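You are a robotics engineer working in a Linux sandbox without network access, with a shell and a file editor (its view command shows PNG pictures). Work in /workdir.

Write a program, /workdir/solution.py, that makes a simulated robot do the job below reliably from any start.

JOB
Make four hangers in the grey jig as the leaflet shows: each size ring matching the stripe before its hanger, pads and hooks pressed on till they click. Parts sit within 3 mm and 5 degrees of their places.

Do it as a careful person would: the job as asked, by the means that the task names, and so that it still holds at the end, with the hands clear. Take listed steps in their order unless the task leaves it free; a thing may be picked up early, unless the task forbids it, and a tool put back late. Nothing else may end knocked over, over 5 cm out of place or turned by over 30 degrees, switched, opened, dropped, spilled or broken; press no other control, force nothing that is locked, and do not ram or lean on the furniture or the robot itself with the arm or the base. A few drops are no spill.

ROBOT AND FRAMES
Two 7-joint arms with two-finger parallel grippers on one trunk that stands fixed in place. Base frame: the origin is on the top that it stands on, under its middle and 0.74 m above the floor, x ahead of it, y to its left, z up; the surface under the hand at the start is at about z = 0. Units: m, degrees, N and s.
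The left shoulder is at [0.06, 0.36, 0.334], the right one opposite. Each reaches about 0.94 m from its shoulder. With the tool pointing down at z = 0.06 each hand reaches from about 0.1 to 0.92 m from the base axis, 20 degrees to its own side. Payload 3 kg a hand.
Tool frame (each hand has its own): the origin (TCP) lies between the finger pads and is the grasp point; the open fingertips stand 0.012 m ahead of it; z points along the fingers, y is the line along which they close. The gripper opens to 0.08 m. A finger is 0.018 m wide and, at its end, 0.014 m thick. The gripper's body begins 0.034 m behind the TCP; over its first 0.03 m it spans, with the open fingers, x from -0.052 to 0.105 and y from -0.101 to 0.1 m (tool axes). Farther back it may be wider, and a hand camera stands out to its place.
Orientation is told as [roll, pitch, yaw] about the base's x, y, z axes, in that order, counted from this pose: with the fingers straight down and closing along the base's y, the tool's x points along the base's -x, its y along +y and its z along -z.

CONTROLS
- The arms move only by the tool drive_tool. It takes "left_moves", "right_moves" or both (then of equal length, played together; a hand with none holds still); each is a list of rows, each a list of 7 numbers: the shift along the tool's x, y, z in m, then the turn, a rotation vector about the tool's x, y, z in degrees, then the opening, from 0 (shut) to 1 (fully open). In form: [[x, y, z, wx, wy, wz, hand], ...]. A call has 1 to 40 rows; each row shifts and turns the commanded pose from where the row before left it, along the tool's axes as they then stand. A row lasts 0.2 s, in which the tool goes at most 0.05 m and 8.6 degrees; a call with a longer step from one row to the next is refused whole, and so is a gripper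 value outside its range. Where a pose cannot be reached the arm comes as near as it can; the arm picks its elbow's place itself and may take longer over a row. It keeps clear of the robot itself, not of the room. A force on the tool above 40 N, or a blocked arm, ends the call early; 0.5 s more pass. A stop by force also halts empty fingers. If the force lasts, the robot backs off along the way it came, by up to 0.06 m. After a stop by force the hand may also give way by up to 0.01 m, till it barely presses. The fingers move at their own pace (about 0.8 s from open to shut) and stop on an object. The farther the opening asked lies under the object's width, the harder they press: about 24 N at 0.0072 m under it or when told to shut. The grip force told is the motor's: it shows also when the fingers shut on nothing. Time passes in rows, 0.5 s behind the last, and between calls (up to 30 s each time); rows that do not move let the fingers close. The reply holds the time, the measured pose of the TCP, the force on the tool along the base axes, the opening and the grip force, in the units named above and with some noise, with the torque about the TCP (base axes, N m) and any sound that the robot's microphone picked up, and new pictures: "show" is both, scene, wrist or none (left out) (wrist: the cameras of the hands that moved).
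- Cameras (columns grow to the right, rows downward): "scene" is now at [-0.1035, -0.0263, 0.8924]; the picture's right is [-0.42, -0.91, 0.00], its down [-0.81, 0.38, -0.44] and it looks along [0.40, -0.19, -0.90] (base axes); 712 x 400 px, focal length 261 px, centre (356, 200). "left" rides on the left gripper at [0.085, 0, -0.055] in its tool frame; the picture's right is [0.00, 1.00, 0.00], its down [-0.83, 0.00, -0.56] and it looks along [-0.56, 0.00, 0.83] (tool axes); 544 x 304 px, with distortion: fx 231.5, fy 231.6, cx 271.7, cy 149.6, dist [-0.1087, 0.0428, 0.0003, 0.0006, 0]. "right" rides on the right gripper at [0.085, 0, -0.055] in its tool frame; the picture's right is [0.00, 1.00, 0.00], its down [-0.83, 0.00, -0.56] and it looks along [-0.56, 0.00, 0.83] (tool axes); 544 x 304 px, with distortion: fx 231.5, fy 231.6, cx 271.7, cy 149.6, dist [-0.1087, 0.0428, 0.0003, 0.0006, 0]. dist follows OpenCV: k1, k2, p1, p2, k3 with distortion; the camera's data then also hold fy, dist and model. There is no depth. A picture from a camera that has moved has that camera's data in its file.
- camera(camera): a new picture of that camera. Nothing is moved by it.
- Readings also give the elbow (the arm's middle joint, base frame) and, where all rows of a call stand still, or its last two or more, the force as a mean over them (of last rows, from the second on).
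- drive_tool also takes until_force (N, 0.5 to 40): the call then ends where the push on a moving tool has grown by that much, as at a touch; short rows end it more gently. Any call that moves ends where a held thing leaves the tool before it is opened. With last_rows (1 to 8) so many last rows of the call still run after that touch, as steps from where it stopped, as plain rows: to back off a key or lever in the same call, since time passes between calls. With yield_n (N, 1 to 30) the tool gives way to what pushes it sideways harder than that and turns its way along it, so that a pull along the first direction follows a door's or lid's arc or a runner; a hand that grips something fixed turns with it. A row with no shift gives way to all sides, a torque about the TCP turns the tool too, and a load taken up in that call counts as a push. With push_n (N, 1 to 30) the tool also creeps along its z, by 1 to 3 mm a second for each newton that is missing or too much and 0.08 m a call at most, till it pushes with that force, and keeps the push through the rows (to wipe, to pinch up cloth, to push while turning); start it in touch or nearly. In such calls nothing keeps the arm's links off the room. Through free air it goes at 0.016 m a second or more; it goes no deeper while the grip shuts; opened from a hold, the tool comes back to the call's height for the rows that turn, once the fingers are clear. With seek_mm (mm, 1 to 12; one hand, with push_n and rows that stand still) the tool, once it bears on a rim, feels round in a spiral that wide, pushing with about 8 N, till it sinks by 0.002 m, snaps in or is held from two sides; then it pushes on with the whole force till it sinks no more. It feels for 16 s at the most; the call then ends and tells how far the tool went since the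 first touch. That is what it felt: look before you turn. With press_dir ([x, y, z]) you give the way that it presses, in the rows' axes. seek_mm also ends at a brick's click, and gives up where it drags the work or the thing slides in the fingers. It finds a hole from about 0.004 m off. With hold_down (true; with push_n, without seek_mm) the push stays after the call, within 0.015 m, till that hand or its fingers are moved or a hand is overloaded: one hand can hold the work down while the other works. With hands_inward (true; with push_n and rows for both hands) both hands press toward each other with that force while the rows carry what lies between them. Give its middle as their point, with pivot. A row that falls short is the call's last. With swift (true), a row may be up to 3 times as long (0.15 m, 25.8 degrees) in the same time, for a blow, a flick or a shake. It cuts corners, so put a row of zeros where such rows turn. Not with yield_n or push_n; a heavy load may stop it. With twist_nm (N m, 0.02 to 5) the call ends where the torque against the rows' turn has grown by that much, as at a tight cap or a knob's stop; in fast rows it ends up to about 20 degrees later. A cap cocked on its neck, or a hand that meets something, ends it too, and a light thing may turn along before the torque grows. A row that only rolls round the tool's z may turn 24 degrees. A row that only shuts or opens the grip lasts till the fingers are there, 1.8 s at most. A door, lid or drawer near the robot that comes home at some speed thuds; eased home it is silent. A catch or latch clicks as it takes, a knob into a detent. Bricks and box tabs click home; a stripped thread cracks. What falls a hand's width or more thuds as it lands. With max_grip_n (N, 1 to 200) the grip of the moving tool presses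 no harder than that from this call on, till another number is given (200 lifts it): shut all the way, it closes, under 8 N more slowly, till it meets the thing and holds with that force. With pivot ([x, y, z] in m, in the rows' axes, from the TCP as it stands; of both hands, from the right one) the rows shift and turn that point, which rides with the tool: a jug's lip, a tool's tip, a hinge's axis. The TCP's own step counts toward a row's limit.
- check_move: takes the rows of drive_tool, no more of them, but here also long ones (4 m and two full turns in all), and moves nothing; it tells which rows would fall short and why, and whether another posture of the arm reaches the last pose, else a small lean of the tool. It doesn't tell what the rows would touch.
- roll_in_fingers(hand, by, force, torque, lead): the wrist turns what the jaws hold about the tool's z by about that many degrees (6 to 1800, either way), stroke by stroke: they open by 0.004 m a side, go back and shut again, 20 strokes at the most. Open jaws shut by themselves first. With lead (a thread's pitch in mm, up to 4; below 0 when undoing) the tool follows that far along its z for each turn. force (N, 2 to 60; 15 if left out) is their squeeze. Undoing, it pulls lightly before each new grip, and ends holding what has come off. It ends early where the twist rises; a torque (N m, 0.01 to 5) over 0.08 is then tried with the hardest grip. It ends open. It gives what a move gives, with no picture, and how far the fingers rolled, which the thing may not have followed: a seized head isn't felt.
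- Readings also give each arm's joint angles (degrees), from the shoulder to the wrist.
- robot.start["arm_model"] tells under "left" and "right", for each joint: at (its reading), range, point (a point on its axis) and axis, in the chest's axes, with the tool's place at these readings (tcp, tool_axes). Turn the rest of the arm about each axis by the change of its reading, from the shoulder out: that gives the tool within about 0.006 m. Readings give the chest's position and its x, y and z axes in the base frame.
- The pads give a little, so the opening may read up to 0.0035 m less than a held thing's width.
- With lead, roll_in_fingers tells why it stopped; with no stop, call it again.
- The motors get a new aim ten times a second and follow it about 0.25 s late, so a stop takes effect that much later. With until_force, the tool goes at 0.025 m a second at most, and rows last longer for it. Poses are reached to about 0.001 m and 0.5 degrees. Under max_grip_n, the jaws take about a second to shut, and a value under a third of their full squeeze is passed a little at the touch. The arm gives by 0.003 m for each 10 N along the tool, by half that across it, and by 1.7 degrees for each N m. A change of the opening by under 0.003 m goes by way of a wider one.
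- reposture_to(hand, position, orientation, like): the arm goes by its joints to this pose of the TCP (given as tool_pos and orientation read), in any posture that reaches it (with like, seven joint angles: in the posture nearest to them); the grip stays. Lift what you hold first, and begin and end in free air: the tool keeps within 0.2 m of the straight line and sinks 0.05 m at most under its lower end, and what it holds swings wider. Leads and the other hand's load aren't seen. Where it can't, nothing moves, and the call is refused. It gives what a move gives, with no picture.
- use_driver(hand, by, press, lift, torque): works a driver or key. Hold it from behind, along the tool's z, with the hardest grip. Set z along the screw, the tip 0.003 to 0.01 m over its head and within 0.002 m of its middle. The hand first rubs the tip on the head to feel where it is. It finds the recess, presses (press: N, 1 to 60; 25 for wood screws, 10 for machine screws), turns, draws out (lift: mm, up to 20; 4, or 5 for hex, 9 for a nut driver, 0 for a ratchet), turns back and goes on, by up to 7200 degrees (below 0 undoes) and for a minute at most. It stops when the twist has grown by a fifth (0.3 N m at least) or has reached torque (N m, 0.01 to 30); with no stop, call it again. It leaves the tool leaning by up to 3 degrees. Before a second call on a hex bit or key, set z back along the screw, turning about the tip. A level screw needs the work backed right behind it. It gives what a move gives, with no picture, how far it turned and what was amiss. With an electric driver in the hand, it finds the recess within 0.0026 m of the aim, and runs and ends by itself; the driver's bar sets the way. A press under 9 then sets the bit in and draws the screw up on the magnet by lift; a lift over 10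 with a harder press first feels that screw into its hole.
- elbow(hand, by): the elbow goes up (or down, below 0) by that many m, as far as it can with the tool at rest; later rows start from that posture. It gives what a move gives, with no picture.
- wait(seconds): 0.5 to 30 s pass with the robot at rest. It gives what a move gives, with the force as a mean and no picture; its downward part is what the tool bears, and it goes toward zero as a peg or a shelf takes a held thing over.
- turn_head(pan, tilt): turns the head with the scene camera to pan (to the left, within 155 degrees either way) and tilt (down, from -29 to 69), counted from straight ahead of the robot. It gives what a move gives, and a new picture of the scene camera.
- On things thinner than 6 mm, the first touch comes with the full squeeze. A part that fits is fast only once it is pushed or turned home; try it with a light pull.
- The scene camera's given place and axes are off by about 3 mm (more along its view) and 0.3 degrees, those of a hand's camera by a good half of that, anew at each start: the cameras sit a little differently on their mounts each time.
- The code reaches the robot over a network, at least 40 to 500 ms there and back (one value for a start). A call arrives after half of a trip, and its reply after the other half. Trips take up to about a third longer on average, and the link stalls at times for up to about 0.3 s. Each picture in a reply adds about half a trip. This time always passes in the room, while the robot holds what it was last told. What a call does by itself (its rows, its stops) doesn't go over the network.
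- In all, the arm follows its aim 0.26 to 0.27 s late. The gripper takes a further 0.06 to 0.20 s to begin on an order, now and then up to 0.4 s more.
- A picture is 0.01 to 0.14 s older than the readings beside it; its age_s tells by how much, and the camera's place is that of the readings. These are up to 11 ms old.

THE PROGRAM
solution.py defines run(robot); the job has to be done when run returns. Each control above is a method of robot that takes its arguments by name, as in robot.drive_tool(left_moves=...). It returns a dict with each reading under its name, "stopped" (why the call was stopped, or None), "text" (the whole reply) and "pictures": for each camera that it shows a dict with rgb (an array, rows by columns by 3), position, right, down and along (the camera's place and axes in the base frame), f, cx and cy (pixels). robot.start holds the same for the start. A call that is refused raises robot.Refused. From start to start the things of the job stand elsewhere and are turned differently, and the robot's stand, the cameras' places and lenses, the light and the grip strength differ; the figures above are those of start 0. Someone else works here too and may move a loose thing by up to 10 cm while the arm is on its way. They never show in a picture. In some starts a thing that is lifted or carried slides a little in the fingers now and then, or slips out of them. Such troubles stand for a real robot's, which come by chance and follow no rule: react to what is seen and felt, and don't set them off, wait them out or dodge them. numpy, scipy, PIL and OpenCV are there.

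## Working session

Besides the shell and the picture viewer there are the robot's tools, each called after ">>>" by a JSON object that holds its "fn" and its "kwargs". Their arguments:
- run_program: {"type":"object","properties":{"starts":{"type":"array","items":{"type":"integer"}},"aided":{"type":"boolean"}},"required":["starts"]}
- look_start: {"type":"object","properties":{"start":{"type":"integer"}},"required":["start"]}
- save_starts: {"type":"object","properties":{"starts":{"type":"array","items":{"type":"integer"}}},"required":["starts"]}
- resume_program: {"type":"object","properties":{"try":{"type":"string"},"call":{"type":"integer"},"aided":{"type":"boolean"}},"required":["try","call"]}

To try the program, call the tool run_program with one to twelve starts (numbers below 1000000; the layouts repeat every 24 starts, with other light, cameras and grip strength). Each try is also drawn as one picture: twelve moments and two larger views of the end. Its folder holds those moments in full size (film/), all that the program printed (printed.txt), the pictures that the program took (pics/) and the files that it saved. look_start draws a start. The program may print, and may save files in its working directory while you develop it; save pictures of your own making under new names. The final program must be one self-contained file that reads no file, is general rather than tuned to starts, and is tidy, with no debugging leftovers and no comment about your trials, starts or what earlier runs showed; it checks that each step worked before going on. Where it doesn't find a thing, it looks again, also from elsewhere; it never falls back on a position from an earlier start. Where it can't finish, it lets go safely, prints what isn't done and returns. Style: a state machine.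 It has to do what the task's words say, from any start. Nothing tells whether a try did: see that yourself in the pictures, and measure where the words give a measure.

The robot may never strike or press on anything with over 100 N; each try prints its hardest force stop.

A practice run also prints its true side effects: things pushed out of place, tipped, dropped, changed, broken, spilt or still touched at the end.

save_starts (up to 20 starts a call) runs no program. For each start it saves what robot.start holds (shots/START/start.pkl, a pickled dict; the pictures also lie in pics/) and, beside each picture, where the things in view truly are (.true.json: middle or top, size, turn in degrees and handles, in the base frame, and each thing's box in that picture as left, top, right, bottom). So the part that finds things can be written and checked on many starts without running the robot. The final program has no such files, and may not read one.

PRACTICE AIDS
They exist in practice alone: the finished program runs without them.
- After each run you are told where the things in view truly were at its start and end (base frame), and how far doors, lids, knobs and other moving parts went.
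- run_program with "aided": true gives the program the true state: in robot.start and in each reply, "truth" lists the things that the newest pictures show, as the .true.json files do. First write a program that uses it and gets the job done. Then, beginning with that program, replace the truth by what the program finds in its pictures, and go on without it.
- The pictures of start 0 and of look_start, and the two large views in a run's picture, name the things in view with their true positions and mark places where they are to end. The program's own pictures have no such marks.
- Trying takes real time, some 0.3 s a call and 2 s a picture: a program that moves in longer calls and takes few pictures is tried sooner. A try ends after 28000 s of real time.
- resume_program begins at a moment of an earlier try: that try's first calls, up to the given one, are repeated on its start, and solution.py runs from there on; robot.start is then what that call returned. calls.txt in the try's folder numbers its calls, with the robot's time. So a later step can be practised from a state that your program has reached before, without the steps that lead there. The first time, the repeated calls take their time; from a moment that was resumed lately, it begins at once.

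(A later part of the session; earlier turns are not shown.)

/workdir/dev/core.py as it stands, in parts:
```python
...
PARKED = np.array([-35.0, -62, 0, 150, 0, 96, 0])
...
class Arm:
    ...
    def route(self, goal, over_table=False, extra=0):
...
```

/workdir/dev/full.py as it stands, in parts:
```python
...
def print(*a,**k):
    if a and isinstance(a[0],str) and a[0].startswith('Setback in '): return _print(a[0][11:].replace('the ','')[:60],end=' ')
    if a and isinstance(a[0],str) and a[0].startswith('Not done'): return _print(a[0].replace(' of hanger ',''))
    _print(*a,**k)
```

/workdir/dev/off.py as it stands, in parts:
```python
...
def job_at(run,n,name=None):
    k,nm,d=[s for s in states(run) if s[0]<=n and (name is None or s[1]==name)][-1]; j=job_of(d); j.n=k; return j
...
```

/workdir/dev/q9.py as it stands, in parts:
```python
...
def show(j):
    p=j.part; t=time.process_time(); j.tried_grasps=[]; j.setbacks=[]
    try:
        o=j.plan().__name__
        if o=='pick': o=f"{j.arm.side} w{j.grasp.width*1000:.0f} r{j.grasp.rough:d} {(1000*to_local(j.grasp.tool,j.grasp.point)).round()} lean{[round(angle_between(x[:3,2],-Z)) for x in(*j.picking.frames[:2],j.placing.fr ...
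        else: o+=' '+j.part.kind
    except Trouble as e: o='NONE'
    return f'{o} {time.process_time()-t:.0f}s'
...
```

```bash
cd /workdir; cat src/m_arm.py src/d_kin.py
```

```text
# -------------------------------------------------------------------------------------------------------- arms

FULL_OPENING = 0.08
TRAVEL_GAP = 0.012
PARKED = np.array([-35.0, -62, 0, 150, 0, 96, 0])


class Trouble(Exception):
    """A step that did not go as planned."""


def sweep(start, goal):
    """The postures of a move by the joints, at small steps."""
    return np.linspace(start, goal, int(abs(goal - start).max() / 2.5) + 2)


class Arm:
    """One arm with its gripper and camera: it plans its own postures and paths and carries them out."""

    def __init__(self, robot, side, kinematics, world):
        self.robot, self.side, self.kinematics, self.world = robot, side, kinematics, world
        self.lens = Lens()
        self.other = None
        self.held = self.hold = self.held_width = None
        self.opening = FULL_OPENING
        self.way_back, self.barred, self.clicks = [], [], 0
        self.read(robot.start)

    def read(self, reply):
        axes = Rotation.from_euler("xyz", reply[f"{self.side}_orientation"], degrees=True).as_matrix() @ DOWN
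        self.tool = pose(reply[f"{self.side}_tool_pos"], axes)
        self.joints = np.array(reply[f"{self.side}_joint angles"], float)
        self.width, self.force = reply[f"{self.side}_width"], reply[f"{self.side}_wrist_force"]
        self.clicks += "snap" in reply.get("heard", "")
        return reply

    def look(self):
        """Takes a picture. The camera's pose tells the tool's more exactly than the readings do."""
        view = View(self.robot.camera(camera=self.side)["pictures"][self.side], self.lens)
        self.tool = view.told @ inverse(CAMERA_MOUNT)
        view.blockers.append(hand_at(self.tool, self.width, with_palm=False))
        return view

    # Planning.

    def within(self, world):
        """A stand-in for this arm, to plan with in a changed world."""
        arm = copy.copy(self)
        arm.world = world
        return arm

    def ball_table(self, part, hold):
        if part is None:
            return BALLS
        balls = PART_BALLS[part.kind]
        return np.vstack([BALLS, np.column_stack([np.full(len(balls), 7), to_world(hold, balls[:, :3]), balls[:, 3]])])

    def gaps(self, postures, which, part=None, hold=None, beside=None):
        """The room that each posture leaves, with a part in the hand and the other arm in a given posture."""
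        balls = self.kinematics.balls(postures, self.ball_table(part, hold))
        other = self.other.kinematics.balls(PARKED if beside is None else beside)
        return np.minimum.reduce([self.world.gaps(balls[:, which], part), ball_gap(balls, other) - 2 * SELF_ROOM,
                                  ball_gap(balls[:, UPPER_BALLS], balls[:, OUTER_BALLS]) - 1.5 * SELF_ROOM,
                                  ball_gap(balls[:, FOREARM_BALLS], balls[:, HAND_BALLS]) + TRAVEL_GAP])

    def strain(self, postures):
        """A cost that grows near the joints' limits, with a low elbow, a twisted arm and a wrist bent backward."""
        limits = (12 / np.maximum(self.kinematics.slack(postures), 0.1)).sum(-1)
        bent_back = np.maximum(-postures[..., 5], 0) / 8
        return limits + bent_back + ((postures[..., [1, 2, 4]] / (70, 55, 80)) ** (2, 4, 2)).sum(-1)

    def is_barred(self, posture):
        return any(abs(posture - barred).max() < 12 for barred in self.barred)

    def way_out(self, frames, near, part=None, hold=None):
        """The cost of straight moves through the tool frames, and the posture at the last, which lies in free air."""
        postures = self.kinematics.postures(frames[0])
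        costs = self.strain(postures) + abs(postures - near).max(1) / 120
        order = np.argsort(costs)[:60:2]
        if not len(order):
            return np.inf, None
        for index in order[self.gaps(postures[order], LINK_BALLS, part, hold) > TRAVEL_GAP][:9:3]:
            path = self.kinematics.follow(postures[index], frames[1:])
            if (path is not None and self.kinematics.is_plain(path).all() and not self.is_barred(path[-1])
                    and self.gaps(path, LINK_BALLS, part, hold).min() > TRAVEL_GAP
                    and self.gaps(path[-1], MOVING_BALLS, part, hold)[0] > TRAVEL_GAP + 0.002):
                haste = abs(np.diff(path, axis=0)).max(initial=0) / 6
                return costs[index] + self.strain(path).max() - self.strain(path[0]) + haste, path[-1]
        return np.inf, None

    def is_clear(self, path, over_table=False):
        """Whether a path leaves room to travel. It may begin with less, and may have to keep the hand above the table."""
        places = self.kinematics.frames(path)[:, 7, :3, 3]
        if over_table:
            overhang = self.world.overhang(places)
            if overhang.max() > max(overhang[0], overhang[-1], -0.04) + 0.005:
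                return False
        gaps = self.gaps(path, MOVING_BALLS, self.held, self.hold, self.other.joints)
        return (gaps >= np.minimum(TRAVEL_GAP, gaps[0] - 0.002 + 0.1 * norm(places - places[0]))).all()

    def waypoints(self, goal, extra):
        """Postures above both ends of a journey, above its middle, drawn in toward the shoulder, and some at random."""
        ends = [self.joints, goal]
        tools = [self.kinematics.tool(end) for end in ends]
        halfway = self.kinematics.tool(np.mean(ends, 0))
        middle = pose((tools[0][:3, 3] + tools[1][:3, 3]) / 2, halfway[:3, :3])
        starts = list(zip(ends, tools)) + [(np.mean(ends, 0), middle), (np.mean(ends, 0), halfway)]
        paths = [self.kinematics.follow(joints, [shifted(tool, by)]) for joints, tool in starts
                 for by in (0.05 * Z, 0.12 * Z, 0.05 * (Z - X), 0.12 * (Z - X), -0.1 * X, -0.2 * X)]
        found = [path[-1] for path in paths if path is not None]
        found += [np.r_[end[0] + end[2], PARKED[1:6], last] for end in ends for last in (end[6], 0)] + [PARKED]
        random = np.random.default_rng(0)
        found += list(random.choice(np.array(found), extra) + random.normal(size=(extra, 7)) * (20, 15, 10, 20, 20, 20, 40))
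        found = np.array([joints for joints in found if self.kinematics.is_plain(joints) and self.strain(joints) < 10])
        return found[self.gaps(found, MOVING_BALLS, self.held, self.hold, self.other.joints) > TRAVEL_GAP]

    def route(self, goal, over_table=False, extra=0):
        if self.is_clear(sweep(self.joints, goal), over_table):
            return [goal]
        nodes = np.vstack([self.joints, goal, self.waypoints(goal, extra)])
        effort = 50 + abs(nodes[:, None] - nodes).max(2) + 0.2 * abs(nodes[:, None] - nodes).sum(2)
        queue, reached = [(0, 0, [0])], set()
        while queue:
            _, spent, trail = heapq.heappop(queue)
            last = trail[-1]
            if last in reached or len(trail) > 1 and not self.is_clear(sweep(*nodes[trail[-2:]]), over_table):
                continue
            if last == 1:
                return list(nodes[trail[1:]])
            reached.add(last)
            for node in set(range(len(nodes))) - reached:
                total = spent + effort[last, node]
                heapq.heappush(queue, (total + effort[node, 1] * (node != 1), total, trail + [node]))
        return None

    # Moving.

    def bar(self, posture, why):
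        """Keeps later plans away from a posture that turned out to be of no use."""
        self.barred.append(posture)
        return Trouble(f"the {self.side} arm {why}")

    def travel(self, goal):
        """Goes to a posture through free air. A held part stays above the table where that is possible.

        A leg that the robot does not take is halved. As a leg may end in another posture than was asked for,
        each is checked from where the arm really is. The journey ends early if a held part slips.
        """
        legs = [goal] * (abs(goal - self.joints).max() > 0.3).item()
        for count in range(40):
            if not legs or self.grip_has_changed:
                return
            if count == 0 or not self.is_clear(sweep(self.joints, legs[0])):
                legs = (self.held and self.route(goal, over_table=True)) or self.route(goal) or self.route(goal, extra=120)
            if not legs:
                break
            short = abs(legs[0] - self.joints).max() < 25
            if (short or self.is_direct(legs[0])) and self.swing(legs[0]) or short and self.slide(legs[0]):
                legs.pop(0)
            elif short:
                break
            else:
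                legs.insert(0, (self.joints + legs[0]) / 2)
        raise self.bar(goal, "has no free path")

    def is_direct(self, goal):
        """Whether a move by the joints keeps the tool near the straight line, and does not tip a held part about."""
        tools = self.kinematics.frames(np.linspace(self.joints, goal, 20))[:, 7]
        places, ups = tools[:, :3, 3], tools[:, 2, :3]
        return (norm(places - np.linspace(places[0], places[-1], 20)).max() < 0.17
                and places[:, 2].min() > places[[0, -1], 2].min() - 0.04
                and not (self.held and norm(ups - np.linspace(ups[0], ups[-1], 20)).max() > 0.15))

    def swing(self, goal):
        """A move by the joints. Returns whether the robot took it."""
        tool = self.kinematics.tool(goal)
        angles = Rotation.from_matrix(tool[:3, :3] @ DOWN).as_euler("xyz", degrees=True)
        try:
            reply = self.read(self.robot.reposture_to(hand=self.side, position=tool[:3, 3].tolist(),
                                                      orientation=angles.tolist(), like=goal.tolist()))
        except self.robot.Refused:
            return False
        if reply["stopped"]:
            raise Trouble(reply["stopped"])
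        return True

    def slide(self, goal):
        """A straight move in place of a short one by the joints. Returns whether it could be made."""
        frames = [self.kinematics.tool(goal)]
        path = self.kinematics.follow(self.joints, frames)
        possible = path is not None and self.is_clear(path) and self.can_glide(frames)
        if possible:
            self.glide(frames)
        return possible

    def park(self):
        if abs(self.joints - PARKED).max() > 5:
            self.travel(PARKED)

    def rows(self, frames, steps):
        rows, here = [], self.tool
        for frame, step in zip(frames, np.broadcast_to(steps, len(frames))):
            shift, rotation = frame[:3, 3] - here[:3, 3], spin_of(inverse(here) @ frame)
            count = min(int(max(norm(shift) / step, np.degrees(norm(rotation)) / 8)) + 1, 40 // len(frames))
            for k in range(count):
                axes = here[:3, :3] @ spin(rotation * k / count)
                rows.append([*(shift @ axes / count), *(np.degrees(rotation) / count), self.opening / FULL_OPENING])
            here = frame
        return np.array(rows).tolist()

    def drive(self, rows, **options):
        try:
            return self.read(self.robot.drive_tool(**{f"{self.side}_moves": rows}, **options))
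        except self.robot.Refused as refusal:
            raise Trouble(f"a move of the {self.side} hand was refused: {refusal}") from refusal

    def can_glide(self, frames):
        return "every row is in reach" in self.robot.check_move(**{f"{self.side}_moves": self.rows(frames, 0.03)})

    def glide(self, frames, step=0.03):
        """Straight moves through free air."""
        reply = self.drive(self.rows(frames, step))
        if reply["stopped"] or norm(self.tool[:3, 3] - frames[-1][:3, 3]) > 0.015:
            raise Trouble(reply["stopped"] or f"the {self.side} hand fell short")

    def withdraw(self):
        """Goes back out to free air the way that the hand came in."""
        frames, self.way_back = [frame for frame in self.way_back if frame[2, 3] > self.tool[2, 3] + MM], []
        if frames:
            self.glide(frames, 0.02)

    def feel(self, frames, force, steps=0.005):
        """Slow straight moves that end at a touch. Returns whether the hand got all the way."""
        self.drive(self.rows(frames, steps), until_force=force)
        return norm(self.tool[:3, 3] - frames[-1][:3, 3]) < 0.003

    def ease_to(self, frame):
        """A slow straight move, slower still at its end, on which nothing is meant to be touched."""
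        for force in (4, 3):
            gap = frame[:3, 3] - self.tool[:3, 3]
            if self.feel([shifted(frame, -unit(gap) * min(norm(gap), 0.004)), frame], force, (force * 0.0012, 0.0015)):
                return
        if norm(self.tool[:3, 3] - frame[:3, 3]) > 0.005:
            raise Trouble(f"the {self.side} hand met something")

    def stay(self, count=1, **options):
        return self.drive([[0, 0, 0, 0, 0, 0, self.opening / FULL_OPENING]] * count, **options)

    def set_fingers(self, opening, force=200):
        self.opening = min(opening, FULL_OPENING)
        self.stay(max_grip_n=force)

    def load(self):
        """The weight on the hand; a high one is measured again over some time."""
        if self.force[2] < -1.5:
            self.read(self.robot.wait(seconds=1))
        return -self.force[2]

    def take(self, part, hold):
        self.held, self.hold, self.held_width = part, hold, self.width

    def let_go(self, opening):
        self.set_fingers(opening)
        self.held = None

    def put_down(self):
        """Lowers the held part where it is till it touches, and lets it go."""
        part, self.way_back = self.held, self.way_back or [self.tool]
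        self.feel([shifted(self.tool, -replace(part, frame=self.tool @ self.hold).bottom * Z)], 2, 0.003)
        part.frame = self.tool @ self.hold
        self.let_go(self.width + 0.01)
        self.withdraw()

    @property
    def grip_has_changed(self):
        return self.held is not None and abs(self.width - self.held_width) > 0.0025

    def aim(self, target, distance, unlike=(), yaws=range(0, 360, 30), pitches=(0, 17, 34, 55), hidden_by=()):
        """The cost and posture of the best view of a target from another side than the given views."""
        best = (np.inf, None)
        options = []
        marks = target + 0.008 * np.vstack([X, -X, Y, -Y, Z])
        for yaw, pitch in itertools.product(yaws, pitches):
            tool = pose(target, tool_axes(yaw, pitch)) @ pose(-to_world(CAMERA_MOUNT, distance * Z))
            eye = (tool @ CAMERA_MOUNT)[:3, 3]
            apart = min([angle_between(eye - target, view.eye - target) for view in unlike], default=90)
            hidden = np.any([thing.hides(eye, marks) for thing in hidden_by], axis=0).mean()
            cost = max(0, 45 - apart) / 5 + 20 * hidden + max(0, 30 - angle_between(eye - target, Z)) / 20
            options.append((cost, norm(spin_of(inverse(self.tool) @ tool)), tool))
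        for cost, turning, tool in sorted(options, key=lambda option: option[0] + option[1] / 3):
            if cost + turning / 3 + 2 > best[0]:
                break
            effort, posture = self.way_out([tool], self.joints)
            best = min(best, (cost + effort, posture), key=lambda option: option[0])
        return best

    def view(self, target, distances, **wishes):
        """Takes a picture of a target from a good place, if there is one: a list of one view or none."""
        for _ in range(3):
            best = (np.inf, None)
            for distance in distances:
                if best[0] > 8:
                    best = min(best, self.aim(target, distance, **wishes), key=lambda option: option[0])
            if best[1] is None:
                break
            with suppress(Trouble):
                self.travel(best[1])
                return [self.look()]
        return []


# ------------------------------------------------------------------------------------------------ arm kinematics

UPPER_ARM, ELBOW_OFFSET, FOREARM, WRIST_OFFSET, HAND_LENGTH = 0.316, 0.0825, 0.384, 0.088, 0.207
JOINT_FRAMES = [pose(), pose(axes=turn(X, -90)), pose((0, -UPPER_ARM, 0), turn(X, 90)),
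                pose((ELBOW_OFFSET, 0, 0), turn(X, 90)), pose((-ELBOW_OFFSET, FOREARM, 0), turn(X, -90)),
                pose(axes=turn(X, 90)), pose((WRIST_OFFSET, 0, 0), turn(X, 90))]

# Balls that cover the links: joint frame (7 is the tool's), x, y, z, radius.
BALLS = np.array(
    [(0, 0, -0.07, 0, 0.06), (1, 0, 0, 0.07, 0.06), (1, 0, 0, 0, 0.06), (1, 0, -0.07, 0.04, 0.058),
     (1, 0, -0.14, 0, 0.06), (2, 0, 0, -0.1, 0.06), (2, 0.03, 0.04, -0.04, 0.055), (3, 0, 0, -0.055, 0.056),
     (3, 0, 0, 0.055, 0.056), (3, -0.06, 0.06, 0.02, 0.058),
     (4, 0, 0, -0.26, 0.058), (4, 0, 0.02, -0.2, 0.055), (4, 0, 0.075, -0.14, 0.036), (4, 0, 0.085, -0.08, 0.038),
     (4, 0, 0.075, 0, 0.055), (5, 0, 0, 0, 0.055), (5, 0.088, 0.03, 0, 0.054), (5, 0.088, -0.03, 0, 0.05),
     (7, 0, 0, -0.13, 0.048), (7, 0, 0.07, -0.13, 0.03), (7, 0, -0.07, -0.13, 0.03), (7, 0.092, 0, -0.068, 0.023),
     (7, -0.038, 0, -0.066, 0.026)]
    + [(7, 0, y, z, 0.03) for y in np.linspace(-0.082, 0.082, 6) for z in (-0.057, -0.098)]
    + [(7, 0, y, -0.006, 0.022) for y in np.linspace(-0.045, 0.045, 5)])
UPPER_BALLS, FOREARM_BALLS, OUTER_BALLS, HAND_BALLS = slice(0, 6), slice(10, 14), slice(13, None), slice(19, None)
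LINK_BALLS, MOVING_BALLS = slice(5, 19), slice(5, None)


def about_z(angles):
    frames = np.tile(np.eye(4), (len(angles), 1, 1))
    frames[:, 0, 0] = frames[:, 1, 1] = np.cos(angles)
    frames[:, 1, 0] = np.sin(angles)
    frames[:, 0, 1] = -np.sin(angles)
    return frames


def ball_gap(a, b):
    """The least gap between two sets of balls (..., n, 4)."""
    apart = norm(a[..., :, None, :3] - b[..., None, :, :3]) - a[..., :, None, 3] - b[..., None, :, 3]
    return apart.min((-1, -2))


class Kinematics:
    """Forward and inverse kinematics of one arm, in the degrees of its joint readings."""

    def __init__(self, side, start):
        model = start["arm_model"][side]
        mirror = -1 if side == "left" else 1
        self.shoulder = np.add(model["point"][0], start["chest position"])
        self.low, self.high = np.array(model["range"], float).T
        self.sign = np.array([mirror, 1, mirror, -1, mirror, -1, mirror])
        self.zero = np.array([0, 0, 0, 0, 0, 180, 180])

    def frames(self, joints):
        """The seven joint frames and the tool's frame for each row of joint angles."""
        angles = np.radians(np.atleast_2d(joints) * self.sign + self.zero)
        frames = [pose(self.shoulder)]
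        for joint, angle in zip(JOINT_FRAMES, angles.T):
            frames.append(frames[-1] @ joint @ about_z(angle))
        return np.stack(frames[1:] + [frames[-1] @ pose((0, 0, HAND_LENGTH))], axis=1)

    def tool(self, joints):
        return self.frames(joints)[0, 7]

    def balls(self, joints, table=BALLS):
        frames = self.frames(joints)[:, table[:, 0].astype(int)]
        centres = np.einsum("nkij,kj->nki", frames[..., :3, :3], table[:, 1:4]) + frames[..., :3, 3]
        return np.concatenate([centres, np.broadcast_to(table[:, 4:], centres.shape[:2] + (1,))], axis=2)

    def slack(self, joints):
        return np.minimum(joints - self.low, self.high - joints)

    def is_plain(self, joints):
        """Which postures are off the joints' limits, with the upper arm neither far back nor much twisted."""
        return (self.slack(joints).min(-1) > 2.5) & (joints[..., 1] > -70) & (abs(joints[..., 2]) < 78)

    def postures(self, tool):
        """The plain postures that reach a tool frame, at small steps of the last joint."""
        last = np.radians(np.arange(self.low[6], self.high[6], 2.0) * self.sign[6] + self.zero[6])
        wrist = tool @ pose((0, 0, -HAND_LENGTH)) @ about_z(-last) @ inverse(JOINT_FRAMES[6])
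        back = np.einsum("nji,nj->ni", wrist[:, :3, :3], self.shoulder - wrist[:, :3, 3])
        upper, fore = np.hypot(UPPER_ARM, ELBOW_OFFSET), np.hypot(FOREARM, ELBOW_OFFSET)
        found = []
        with np.errstate(invalid="ignore", divide="ignore"):
            inner = np.arccos((upper ** 2 + fore ** 2 - norm(back) ** 2) / (2 * upper * fore))
            q4 = inner - np.pi - np.arctan(ELBOW_OFFSET / UPPER_ARM) - np.arctan(ELBOW_OFFSET / FOREARM)
            side = ELBOW_OFFSET * (1 - np.cos(q4)) - UPPER_ARM * np.sin(q4)
            along = ELBOW_OFFSET * np.sin(q4) - UPPER_ARM * np.cos(q4) - FOREARM
            twist = np.arcsin(back[:, 2] / side)
            for q5 in (twist, np.pi - twist):
                q6 = np.arctan2(along, side * np.cos(q5)) - np.arctan2(back[:, 1], back[:, 0])
                lower = (JOINT_FRAMES[3] @ about_z(q4) @ JOINT_FRAMES[4] @ about_z(q5) @ JOINT_FRAMES[5] @ about_z(q6))
                axes = wrist[:, :3, :3] @ lower[:, :3, :3].transpose(0, 2, 1)
                for way in (1, -1):
                    q1 = np.arctan2(way * axes[:, 1, 2], way * axes[:, 0, 2])
                    q3 = np.arctan2(way * axes[:, 2, 1], -way * axes[:, 2, 0])
                    found.append(np.column_stack([q1, way * np.arccos(axes[:, 2, 2]), q3, q4, q5, q6, last]))
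        joints = (np.degrees(np.vstack(found)) - self.zero) * self.sign
        joints = joints[np.isfinite(joints).all(1)]
        joints = (joints - self.low) % 360 + self.low
        return joints[self.is_plain(joints)]

    def follow(self, joints, goals):
        """The postures through which the least joint motion leads along straight lines through tool frames."""
        path = [joints]
        for goal in goals:
            start = self.tool(path[-1])
            shift, rotation = goal[:3, 3] - start[:3, 3], spin_of(goal[:3, :3] @ start[:3, :3].T)
            count = int(max(norm(shift) / 0.02, norm(rotation) / 0.1)) + 1
            for share in list(np.arange(1, count + 1) / count) + [1.0, 1.0]:
                path.append(self.step_toward(path[-1], blend(start, goal, share)))
            if norm(self.tool(path[-1])[:3, 3] - goal[:3, 3]) > 0.001:
                return None

    def step_toward(self, joints, aim):
        """The posture after the least joint motion toward a near tool frame. A joint halts at its limit."""
        frames = self.frames(joints)[0]
        axes, here = frames[:7, :3, 2], frames[7]
        jacobian = np.hstack([np.cross(axes, here[:3, 3] - frames[:7, :3, 3]), axes]).T
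        error = np.concatenate([aim[:3, 3] - here[:3, 3], spin_of(aim[:3, :3] @ here[:3, :3].T)])
        for _ in range(2):
            change = jacobian.T @ np.linalg.solve(jacobian @ jacobian.T + 1e-5 * np.eye(6), error)
            moved = joints + np.degrees(change) * self.sign
            halted = self.slack(moved) < np.minimum(self.slack(joints), 3)
            if not halted.any():
                break
            jacobian[:, halted.argmax()] = 0
        return moved
```

```bash
cd /workdir; cat src/n_plan.py; cat dev/q9.py; cat dev/main.py
```

```text
# ------------------------------------------------------------------------------------------------ grasp planning

PITCHES = (0, -12, 12, -24, 24, -31, -33, -35, 35, 44, 52, 57, 60)
STEEPEST = 56
CARRY_HEIGHT, LEAD_IN = 0.085, 0.035
EASY_APPROACH, DEAREST = 1.7, 40
TIP_ROOM = 0.0022

# The turns (degrees) that a part may have in its seat, each with its cost.
TURNS_IN_SEAT = {"body": {0: 0, 180: 3}, "pad": {0: 0, 180: 0}, "ring": dict.fromkeys(range(0, 360, 30), 0), "hook": {0: 0}}


@dataclass(eq=False)
class Seat:
    """The place of one part, in the jig or on a body there."""
    label: str
    name: tuple
    frame: np.ndarray
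    part: Thing = None


@dataclass
class Grasp:
    """The frames of tool and part, the point gripped and the part's width there. A rough grasp may turn the part."""
    cost: float
    tool: np.ndarray
    frame: np.ndarray
    point: np.ndarray
    width: float
    rough: bool

    @property
    def hold(self):
        return inverse(self.tool) @ self.frame

    @property
    def slant(self):
        return angle_between(-self.tool[:3, 2], self.frame[:3, 2])


@dataclass
class Approach:
    """Tool frames from a contact out to free air, the opening of the empty hand, and the posture at the outer end."""
    cost: float
    frames: list
    opening: float
    posture: np.ndarray
    seat: Seat = None


def grips(part):
    """Where a part can be gripped, in its own frame: cost, point, closing line, width, and whether only roughly."""
    level_lines = [turn(Z, heading(part.frame[:, 0]) + angle)[:, 0] @ part.frame[:3, :3] for angle in range(0, 180, 10)]
    diameters = list(unit(np.cross(Z, level_lines))) if abs(part.tilt - 90) > 30 else []
    if abs(part.tilt - 90) < 85:
        diameters += [turn(Z, angle) @ unit(np.cross(Z, part.frame[2, :3])) for angle in (0, -10, 10)]
    found = {"body": [(0, 55, Y, 12), (3, 76, X, 8)],
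             "pad": [(0, 11, Y, 20.6), (1, 11, X, 40), (2, 9, Z, 18)],
             "ring": [(0, 6, line, 22) for line in diameters] + [(2, 6, Z, 12)],
             "hook": [(0, 61, Y, 5.4), (1, 67, Y, 5.4)] + [(2, 12, line, 15.6) for line in diameters]}[part.kind]
    for cost, height, line, width in found:
        yield cost, height * MM * Z, line, width * MM, False
    if part.kind == "body":
        for side in (-1, 1):
            yield 5, np.array([side * 0.05, 0, 0.0336]), turn(Y, side * 26.4) @ Z, 0.0283, False
    else:
        for point, reach in [(part.shape.middle + 0.003 * part.frame[2, :3], 0.05)] + (
                [((0.063 if part.tilt < 60 else 0.05) * Z, 0.026)] * (part.kind == "hook")):
            between = part.shape.points[norm(part.shape.points - point) < reach]
            for line in level_lines:
                width = 2 * abs((between - point) @ line).max()
                yield 3 + width / 0.01, point, line, width, True


def grasps(part):
    """Ways to take a part, the best first. The fingertips stay above its foot, both as it lies and when set upright."""
    found = []
    corners = to_world(part.frame, part.shape.corners)
    sides_up = [part.frame] + [part.frame @ pose(2 * part.shape.middle, turn(X, 180))] * (part.kind == "ring")
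    for (cost, point, line, width, rough), side in itertools.product(grips(part), (1, -1)):
        point, line = to_world(part.frame, point), side * part.frame[:3, :3] @ line
        if abs(line[2]) > 0.7:
            continue
        ahead = unit(np.cross(line, -Z))
        straight = np.column_stack([ahead, line, np.cross(ahead, line)])
        inward = -part.frame[:3, 2] @ straight
        for pitch in PITCHES + (np.degrees(np.arctan(inward[0] / (inward[2] + 1e-9))),) * (2 < part.tilt < 178):
            axes = straight @ turn(Y, pitch)
            frame = min(sides_up, key=lambda option: option[:3, 2] @ axes[:, 2])
            lean, slant = angle_between(-axes[:, 2], Z), angle_between(-axes[:, 2], frame[:3, 2])
            place = point.copy()
            for up in [Z] + [frame[:3, 2]] * (slant < STEEPEST and not rough):
                tips = place @ up + (FINGERTIP @ axes.T @ up).min()
                place += up * max(0, (corners @ up).min() + TIP_ROOM - tips)
            if lean < STEEPEST + 5 * rough:
                wobbly = width < 0.006 and slant < 10
                price = cost + wobbly + (lean / 40) ** 2 + (min(slant, STEEPEST) / 35) ** 2 + max(slant - STEEPEST, 0) / 100
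                found.append(Grasp(price, pose(place, axes), frame, point, width, rough))
    return sorted(found, key=lambda grasp: grasp.cost)


def eased(grasp, part, things):
    """The grasp, shifted as little as gives the hand room, with the part's width still between the pads; or None."""
    ahead = unit(grasp.tool[:3, 0] * (1, 1, 0))
    shifts = np.array([aside * ahead + lift * Z for aside in range(-20, 21, 2) for lift in (0, 2, 4.5, 7, 8.5)]) * MM
    across, _, deep = to_local(grasp.tool, grasp.point - shifts).T
    costs = norm(shifts) / 0.005 + 400 * (np.maximum(deep - 0.009, 0) + np.maximum(abs(across) - 0.006, 0))
    usable = (abs(across) < 0.0085) & (deep < 0.0115)
    if grasp.rough:
        across, sideways, deep = to_local(grasp.tool, to_world(part.frame, part.shape.points) - shifts[:, None]).T
        between = sideways * ((abs(across) < 0.0075) & (abs(deep - 0.002) < 0.0085))
        usable = np.minimum(between.max(0), -between.min(0)) > grasp.width * (0.4 if part.kind == "ring" else 0.42)
    points = to_world(grasp.tool, hand_at(grasp.tool, grasp.width + 0.005).shape.corners)
    for thing in things:
        if usable.any():
            usable[usable] = thing.distance(points + shifts[usable, None]).min(1) > thing.margin
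    while usable.any():
        index = np.where(usable, costs, np.inf).argmin()
        hand = hand_at(shifted(grasp.tool, shifts[index]), grasp.width + 0.005)
        lack = next((lack for lack in (thing.margin - hand.gap(thing) for thing in things) if lack > 0), None)
        if lack is None:
            return replace(grasp, cost=grasp.cost + costs[index], tool=hand.frame)
        usable &= norm(shifts - shifts[index]) > 2 * lack
    return None


def passes(mover, frames, things, touching=False):
    """Whether a thing that rides on the tool keeps clear of others. One that starts in touch must only come no nearer."""
    stops, gone = [], 0
    for a, b in zip(frames, frames[1:]):
        length = norm((b - a)[:3, 3]) + 0.1 * norm(spin_of(inverse(a) @ b))
        stops += [(gone + share * length, replace(mover, frame=blend(a, b, share) @ inverse(frames[0]) @ mover.frame))
                  for share in np.linspace(0, 1, int(length / 0.012) + 2)]
        gone += length
    for thing in things:
        least, safe_till = None, -1
        for gone, moved in stops:
            if gone > safe_till:
                gap = moved.gap(thing)
                if least is None:
                    least = min(gap - 1.5 * MM, thing.margin) if touching else thing.margin
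                if gap < least:
                    return False
                safe_till = gone + 0.7 * (gap - least)
    return True


def hover_above(arm, world, part, there, hold, frame, way, height):
    """The lowest tool frame above another from which the hand can travel, with the part or leaving it there."""
    balls = arm.ball_table(part, hold)[HAND_BALLS]
    lowest = max(height - replace(part, frame=frame @ hold).bottom, 0.005)
    for rise in (0, 0.015, 0.035, 0.06, 0.09, 0.12):
        hover = shifted(frame, (lowest + rise) * way / way[2])
        centres = to_world(hover, balls[:, 1:4])
        beside_part = (there.distance(centres) - balls[:, 4])[:len(BALLS[HAND_BALLS])]
        if min(world.gaps(np.column_stack([centres, balls[:, 4]]), part), beside_part.min()) > TRAVEL_GAP + 0.004:
            return hover
    return None


def ways_out(tool):
    """Ways to leave a contact: a tool frame just off it, a direction from there, and the height to take the part to.

    A leaning tool may be set more upright on the way and stay low, which eases a wrist that is bent far back.
    """
    up, back = unit(Z - tool[:3, 1] * tool[2, 1]), -tool[:3, 2]
    yield shifted(tool, LEAD_IN * up), Z, CARRY_HEIGHT
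    if angle_between(up, back) > 5:
        for then in (Z, back + Z, back):
            yield shifted(tool, LEAD_IN * back), then, CARRY_HEIGHT
        for height in (CARRY_HEIGHT, 0):
            yield pose(tool[:3, 3] + LEAD_IN * back, turn(unit(np.cross(back, up)), 12) @ tool[:3, :3]), back, height


def approach(arm, world, part, grasp, tool, near, seat=None):
    """A way between free air and a tool frame, both for the empty hand and for the hand with the part; or None."""
    there = replace(part, frame=tool @ grasp.hold, margin=MM)
    things = world.near(tool[:3, 3], 0.2, part)
    bounds = things + world.keep_outs + [there]
    if not (len(arm.kinematics.postures(tool)) and passes(hand_at(tool, grasp.width + 0.005), [tool, tool], bounds)):
        return None
    for first, *onward in [(shifted(tool, LEAD_IN * seat.frame[:3, 2]), Z, CARRY_HEIGHT)] if seat else ways_out(tool):
        frames = [tool, first, hover_above(arm, world, part, there, grasp.hold, first, *onward)]
        if frames[2] is None or not passes(there, frames, [t for t in things if not (seat and t.gap(there) < MM)], True):
            continue
        effort, posture = arm.within(world).way_out(frames, near, part, grasp.hold)
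        for cost, play in ((0, 0.008), (0.7, 0.0045), (1, 0.019), (2, 0.0025)) if posture is not None else ():
            opening = grasp.width + 2 * play
            if opening < FULL_OPENING and passes(hand_at(tool, opening), frames, bounds):
                return Approach(cost + effort / 3, frames, opening, posture, seat)
    return None


def seat_goals(part, grasp, seats):
    """Tool frames, with their cost and seat, that put a held part into one of the seats."""
    possible = not grasp.rough and grasp.slant < (100 if part.kind == "body" else STEEPEST)
    return [(cost + 0.1 * rank, seat.frame @ pose(axes=turn(Z, yaw)) @ inverse(grasp.hold), seat)
            for rank, seat in enumerate(seats) for yaw, cost in TURNS_IN_SEAT[part.kind].items() if possible]


def spot_goals(part, grasp, spots):
    """Tool frames, with their cost, that set a held part down on one of the spots, as near to upright as may be."""
    found = []
    steady = not grasp.rough or part.tilt < 10
    for stance in [grasp.hold[:3, :3].T] * (grasp.slant < STEEPEST) + [tool_axes(0, pitch) for pitch in (0, -33, -36, 25, 50)]:
        held = replace(part, frame=pose(axes=stance) @ grasp.hold)
        height = -min(held.bottom, hand_at(pose(axes=stance), grasp.width + 0.016, False).bottom - 1.2 * MM)
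        fall = height + held.bottom
        if part.kind in ("pad", "ring"):
            cost = held.tilt / 20 + 3 * (held.tilt > 30)
        elif steady and held.tilt < 10 and fall < MM:
            cost = held.tilt / 4
        else:
            cost = 9 + (1 - abs(held.frame[2, 1])) * (200 if part.kind == "body" else 20)
        tools = about_z(np.radians(range(0, 360, 45))) @ pose(height * Z - held.middle * (X + Y), stance)
        found += [(cost + fall / 0.004 + 1.5 * rank / len(spots), tool, None)
                  for rank, spot in enumerate(spots) for tool in pose(spot) @ tools]
    return found


def plan_picking(arm, world, part, grasp):
    """The eased grasp and its approach, or None."""
    grasp = eased(grasp, part, world.near(grasp.point, 0.2, part) + world.keep_outs)
    picking = grasp and approach(arm, world, part, grasp, grasp.tool, arm.joints)
    return picking and (grasp, picking)


def can_take_again(arm, world, part):
    """Whether a part that is set down so can then be taken in a way that suits its seat."""
    part = settled(part, world)
    suited = [grasp for grasp in grasps(part) if grasp.slant < 46 and not grasp.rough][:2]
    return any(plan_picking(hand, world, part, grasp) for grasp in suited for hand in (arm, arm.other))


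def plan_placing(arm, world, part, grasp, goals, near, limit=DEAREST):
    """The cheapest approach that brings a held part to one of the goals; or None."""
    here = arm.kinematics.tool(near)
    options = [(cost + norm(spin_of(inverse(here) @ tool)) / 5, tool, seat) for cost, tool, seat in goals]
    best = None
    roomy = ((cost, tool, seat) for cost, tool, seat in sorted(options, key=lambda option: option[0])
             if seat or world.without(part).has_room_for(replace(part, frame=tool @ grasp.hold)))
    for cost, tool, seat in itertools.islice(roomy, 32):
        if cost + EASY_APPROACH > limit:
            break
        placing = approach(arm, world, part, grasp, tool, near, seat)
        if placing and cost + placing.cost < limit:
            if not seat and not can_take_again(arm, world.without(part), replace(part, frame=tool @ grasp.hold)):
                cost += 8
            if cost + placing.cost < limit:
                best = replace(placing, cost=cost + placing.cost)
                limit = best.cost
    return best


def plan_transfer(arms, world, part, goals_for):
    """The arm, the grasp and the two approaches that bring a part to one of its goals most easily; or None."""
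    best, limit, patience = None, DEAREST, 12
    options = [(grasp.cost + min((goal[0] for goal in goals_for(grasp)), default=np.inf), grasp) for grasp in grasps(part)]
    for least, planned in sorted(options, key=lambda option: option[0]):
        for rank, arm in enumerate(arms):
            taken = patience > 0 and least + rank + 2 * EASY_APPROACH < limit and plan_picking(arm, world, part, planned)
            if taken:
                grasp, picking = taken
                spent = grasp.cost + rank + picking.cost
                placing = plan_placing(arm, world, part, grasp, goals_for(grasp), picking.posture, limit - spent)
                patience -= 1 if best else 0.3
                if placing:
                    best, limit = (arm, grasp, picking, placing), spent + placing.cost
    return best


def in_the_way(arms, world, part, goals_for):
    """The loose parts that hinder a transfer: a list for its start and one for its end."""
    loose = [other for other in world.parts if not other.fitted and other is not part]
    plan = plan_transfer(arms, world.without(*loose), part, goals_for)
    if not plan:
        return [], []
    _, grasp, *ways = plan

    def hindering(way, margin):
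        return [other for other in loose
                if not (passes(hand_at(way.frames[0], way.opening), way.frames, [replace(other, margin=margin)])
                        and passes(replace(part, frame=way.frames[0] @ grasp.hold), way.frames, [other], True))]
    return [hindering(way, 0.002) or hindering(way, 0.02) for way in ways]


from off import *
from why import *
def show(j):
    p=j.part; t=time.process_time(); j.tried_grasps=[]; j.setbacks=[]
    try:
        o=j.plan().__name__
        if o=='pick': o=f"{j.arm.side} w{j.grasp.width*1000:.0f} r{j.grasp.rough:d} {(1000*to_local(j.grasp.tool,j.grasp.point)).round()} lean{[round(angle_between(x[:3,2],-Z)) for x in(*j.picking.frames[:2],j.placing.frames[0])]} {j.picking.posture.round()} {j.placing.seat.label if j.placing.seat else ('STAGE',j.goal[:3,3],round(angle_between(j.goal[:3,2],Z)))}"
        else: o+=' '+j.part.kind
    except Trouble as e: o='NONE'
    return f'{o} {time.process_time()-t:.0f}s'
if __name__=='__main__':
  for run,n in (('028_start4',464),('028_start6',197),('028_start7',464),('028_start20',339),('028_start23',690)):
    j=job_at(run,n,'plan'); p=j.part; w=j.world; o=show(j); print(run,o)
    if 'NONE' not in o: continue
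    w=w.without(*[q for q in w.parts if q is not p and not q.fitted]); a=j.arms_for(p.middle)[0]
    if norm((p.middle-a.other.kinematics.shoulder)[:2])<.2: a=a.other
    k=0
    for g in grasps(p):
        e=eased(g,p,w.near(g.point,.2,p)+w.keep_outs)
        if e and len(a.kinematics.postures(e.tool)):
            k+=1
            if k<8: print(' w',round(g.width*1e3),g.rough,e.tool[:3,2].round(2),e.tool[:3,0].round(1),(1000*to_local(e.tool,g.point)).round(),why_approach(globals(),a,w,p,e))


# ---- dev only
import io, traceback, base64, zlib
np.set_printoptions(precision=4,suppress=True,linewidth=200)
def _named(): 
    G=globals(); d={k:v for k,v in G.items() if isinstance(v,Shape)}; d.update(SHAPES); d.update({k:v for k,v in G.items() if isinstance(v,type) and k in('Thing','Seat','Grasp','Approach','World','Arm','Kinematics','Lens','Job','Shape','Transfer')}); return d
def freeze(job):
    ids={id(v):k for k,v in _named().items()}; ids[id(job.robot)]='robot'
    class P(pickle.Pickler):
        def persistent_id(s,o): return 'view' if isinstance(o,View) else ids.get(id(o))
    b=io.BytesIO(); P(b).dump(job); return zlib.compress(b.getvalue())
def thaw(data,robot):
    N=_named(); N['robot']=robot; N['view']=None
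    class U(pickle.Unpickler):
        def persistent_load(s,k): return N[k]
    return U(io.BytesIO(zlib.decompress(data))).load()
def _truth(robot,part):
    T=[t for t in getattr(robot,'truth',None) or [] if t['name'].endswith(part.kind)]
    if not T: return ''
    t=min(T,key=lambda t:norm(part.middle-t['centre'])); return f"TRUE d{((t['centre']-part.middle)*1000).round(1)} yaw{t['yaw']:.0f} tilt{t['tilt']}"
def _desc(p): return f"{p.colour}{p.kind}{p.middle.round(3)} yaw{heading(p.frame[:,0]):.0f} tilt{p.tilt:.0f} c{p.certainty:.2f}" if p else ''
STATES='find_station survey search choose inspect plan pick lift carry insert set_down release replan recover final_check finish check_hold'.split()
def _wrap(name):
    f=getattr(Job,name)
    def g(self,*a,**k):
        r=self.robot
        if not hasattr(r,'note'): return f(self,*a,**k)
        r.states.append((r.n,name,freeze(self))); c=_time.process_time()
        try: out=f(self,*a,**k)
        except Trouble as e:
            r.note('TROUBLE',name,e,_desc(self.part),self.part and _truth(r,self.part)); print(f'[{r.n}]',end=' '); raise
        ex=''
        if name in('plan','replan') and out.__name__ in('pick','carry'):
            ex=f"{self.arm.side} w{self.grasp.width*1000:.0f} open{self.picking.opening*1000:.0f} rough{self.grasp.rough} lean{[round(angle_between(x.frames[0][:3,2],-Z)) for x in(self.picking,self.placing)]} -> {self.placing.seat.label if self.placing.seat else 'STAGE'} {self.goal[:3,3].round(3)}"
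            if not self.placing.seat: print(f'[{r.n}] stage {self.part.kind} t{self.part.tilt:.0f}',end=' ')
        if name in('survey','search'): ex=f"missing {[k for k in KIT if self.world.missing(k)]}"
        r.note(name,'>',getattr(out,'__name__',out),f'cpu{_time.process_time()-c:.1f}',_desc(self.part),_truth(r,self.part) if self.part and name in('inspect','check_hold','release','verify') else '',ex)
        if name=='choose': pickle.dump(r.states,open('states.pkl','wb'))
        return out
    g.__name__=name; setattr(Job,name,g)
for _n in STATES:
    if hasattr(Job,_n): _wrap(_n)
RESUME=None
def run(robot):
    cv2.setNumThreads(1)
    robot=Rec(robot); robot.states=[]
    try:
        if RESUME:
            job=thaw(base64.b64decode(RESUME[1]),robot); robot.n=RESUME[2]+1
            for a in job.arms: a.read(robot.start)
            job.run(getattr(job,RESUME[0]))
        else:
            job=Job(robot); job.run(job.find_station)
    except Exception: print(traceback.format_exc()[-900:])
    pickle.dump(robot.states,open('states.pkl','wb'))
    print('calls',robot.n,'real',round(_time.time()-robot.t0),'cpu',round(_time.process_time()-robot.c0))
MOST_SETBACKS=25
_print=print
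def print(*a,**k):
    if a and isinstance(a[0],str) and a[0].startswith('Setback in '): return _print(a[0][11:].replace('the ','')[:60],end=' ')
    if a and isinstance(a[0],str) and a[0].startswith('Not done'): return _print(a[0].replace(' of hanger ',''))
    _print(*a,**k)
```

```bash
cd /workdir/dev; export OMP_NUM_THREADS=1 OPENBLAS_NUM_THREADS=1; cat > q11.py <<'E'
from off import *
from q9 import show
for run,n in (('028_start4',464),('028_start6',197),('028_start7',464),('028_start20',339),('028_start23',690)):
    j=job_at(run,n,'plan'); o=show(j); print(run,o)
    if o.startswith(('left','right')):
        a=j.arm; a.other.joints=PARKED.copy()
        t=time.process_time()
        r=a.route(j.picking.posture) or a.route(j.picking.posture,extra=120); print('  to pick',r and [x.round() for x in r],round(time.process_time()-t,1))
        a.joints=j.picking.posture; a.held=j.part; a.hold=j.grasp.hold
        r=a.route(j.placing.posture,True); print('  over table',bool(r))
        r=r or a.route(j.placing.posture) or a.route(j.placing.posture,extra=120); print('  to place',r and [x.round() for x in r],round(time.process_time()-t,1))
E
python q11.py; cat off.py | head -70; cat lg.py
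```

```text
028_start4 right w45 r1 [-7.  0. 11.] lean[31, 19, 31] [   7.   25.  -38.  156. -156.  -24.  -42.] ('STAGE', array([ 0.26, -0.69, -0.  ]), 0) 8s
  to pick None 1.0
  over table False
  to place None 1.8
028_start6 inspect hook 8s
028_start7 left w22 r1 [-8.  0. 14.] lean[31, 19, 31] [-42.  23.  29. 156. 156. -24.  29.] ('STAGE', array([ 0.199,  0.65 , -0.   ]), 0) 6s
  to pick [array([-29., -12.,   6., 167.,  49.,  35.,  46.]), array([-42.,  23.,  29., 156., 156., -24.,  29.])] 0.1
  over table False
  to place [array([-89., -19.,   6., 159.,  64.,  21., -61.]), array([ -93.,    8.,   24.,  147.,    6.,   55., -169.])] 0.6
028_start20 inspect hook 4s
028_start23 right w71 r1 [3. 0. 7.] lean[24, 24, 33] [ 56.  12. -40. 148. 118.   0. -99.] ('STAGE', array([ 0.265, -0.57 ,  0.011]), 96) 5s
  to pick [array([ 56.,  12., -40., 148., 118.,   0., -99.])] 0.0
  over table True
  to place [array([   7.,   -5.,  -30.,  166.,   71.,   22., -137.]), array([ -36.,    4.,  -14.,  153.,   27.,   53., -163.])] 0.1
from full import *
import glob,os,sys,time,re
np.set_printoptions(precision=3,suppress=True,linewidth=190)
cv2.setNumThreads(1)
class Fake:
    class Refused(Exception): pass
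    def __init__(s): s.swings=[]
    def reposture_to(s,hand,position,orientation,like):
        a=s.arms[hand]; s.swings.append((a,a.joints.copy(),np.array(like),a.other.joints.copy()))
        return {'stopped':None,hand+'_tool_pos':position,hand+'_orientation':orientation,hand+'_joint angles':like,hand+'_width':a.width,hand+'_wrist_force':[0,0,0]}
def states(run): return pickle.load(open(f'/workdir/runs/{run}/states.pkl','rb'))
def job_of(data):
    r=Fake(); j=thaw(data,r); r.arms={a.side:a for a in j.arms}; return j
def job_at(run,n,name=None):
    k,nm,d=[s for s in states(run) if s[0]<=n and (name is None or s[1]==name)][-1]; j=job_of(d); j.n=k; return j
def log(run): return open(f'/workdir/runs/{run}/log.txt').read().split('\n')
def view_at(run,n,job):
    d=pickle.load(open(f'/workdir/runs/{run}/p{n:04d}.pkl','rb')); d['rgb']=cv2.imdecode(d['png'],1); c=d['cam']
    v=View(d,job.robot.arms[c].lens if c!='scene' else Lens()); v.d=d; v.side=c; v.n=n
    if c!='scene': v.tool=v.told@inverse(CAMERA_MOUNT); v.blockers.append(hand_at(v.tool,d['read'][c+'_width'],False))
    return v
def pics(run): return [int(f[-8:-4]) for f in sorted(glob.glob(f'/workdir/runs/{run}/p[0-9]*.pkl'))]
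def true_of(v,kind,p,within=.03):
    T=[t for t in v.d['truth'] or [] if t['name'].endswith(kind) and norm(p-t['centre'])<within]
    return min(T,key=lambda t:norm(p-t['centre'])) if T else None
def crop(v,p,things=(),size=.11,px=240,text='',screens=()):
    c=v.project(np.array(p,float)); r=size/2*v.focus[0]/max(to_local(v.frame,p)[2],.03); s=px/(2*r)
    im=cv2.warpAffine(v.rgb[:,:,::-1],np.array([[s,0,px/2-s*c[0]],[0,s,px/2-s*c[1]]]),(px,px),flags=cv2.INTER_CUBIC)
    im=(255*(np.clip(im,0,255)/max(np.percentile(im,99),1)).clip(0,1)**.7).astype(np.uint8).copy()
    for t in things:
        e=visible_edges(v,t,[k for k in screens if k is not t])
        for q,o in zip((e.pixels-c)*s+px/2,e.outer):
            if 0<=q[0]<px-1 and 0<=q[1]<px-1: im[int(q[1]+.5),int(q[0]+.5)]=(0,255,0) if o else (255,0,255)
    cv2.putText(im,text,(2,11),0,.38,(0,255,255)); return im
def sheet(ims,cols,out='/workdir/v/a.png'):
    ims=list(ims)
    while len(ims)%cols: ims.append(ims[0]*0)
    cv2.imwrite(out,np.vstack([np.hstack(ims[i:i+cols]) for i in range(0,len(ims),cols)]))
def runs(prefix): return sorted((os.path.basename(r) for r in glob.glob(f'/workdir/runs/{prefix}_*')),key=lambda r:int(r.split('start')[1]))
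import sys,re
run,a,b=sys.argv[1],int(sys.argv[2]),int(sys.argv[3]); mode=sys.argv[4] if len(sys.argv)>4 else 'all'; n=0
for l in open(f'/workdir/runs/{run}/log.txt'):
    if l[0].isdigit(): n=int(l.split()[0])
    if not a<=n<=b or 'camer' in l or 'REFUSED' in l or l.startswith(('# choose','# pick >','# carry >','# recover','# set_down','# insert >')): continue
    if mode=='#' and (l[0]!='#' or 'check_hold' in l): continue
    if mode=='d' and ' repos ' in l: continue
    l=re.sub(r'cpu[\d.]+ |\{.until_force.: \d\}|the force on the tool |stopped in row |\(\w+ hand\): ','',l.strip()); l=re.sub(r' +',' ',l).replace(', ',',')
    print((f'{n}' if l[0]=='#' else '')+l[:150])
```

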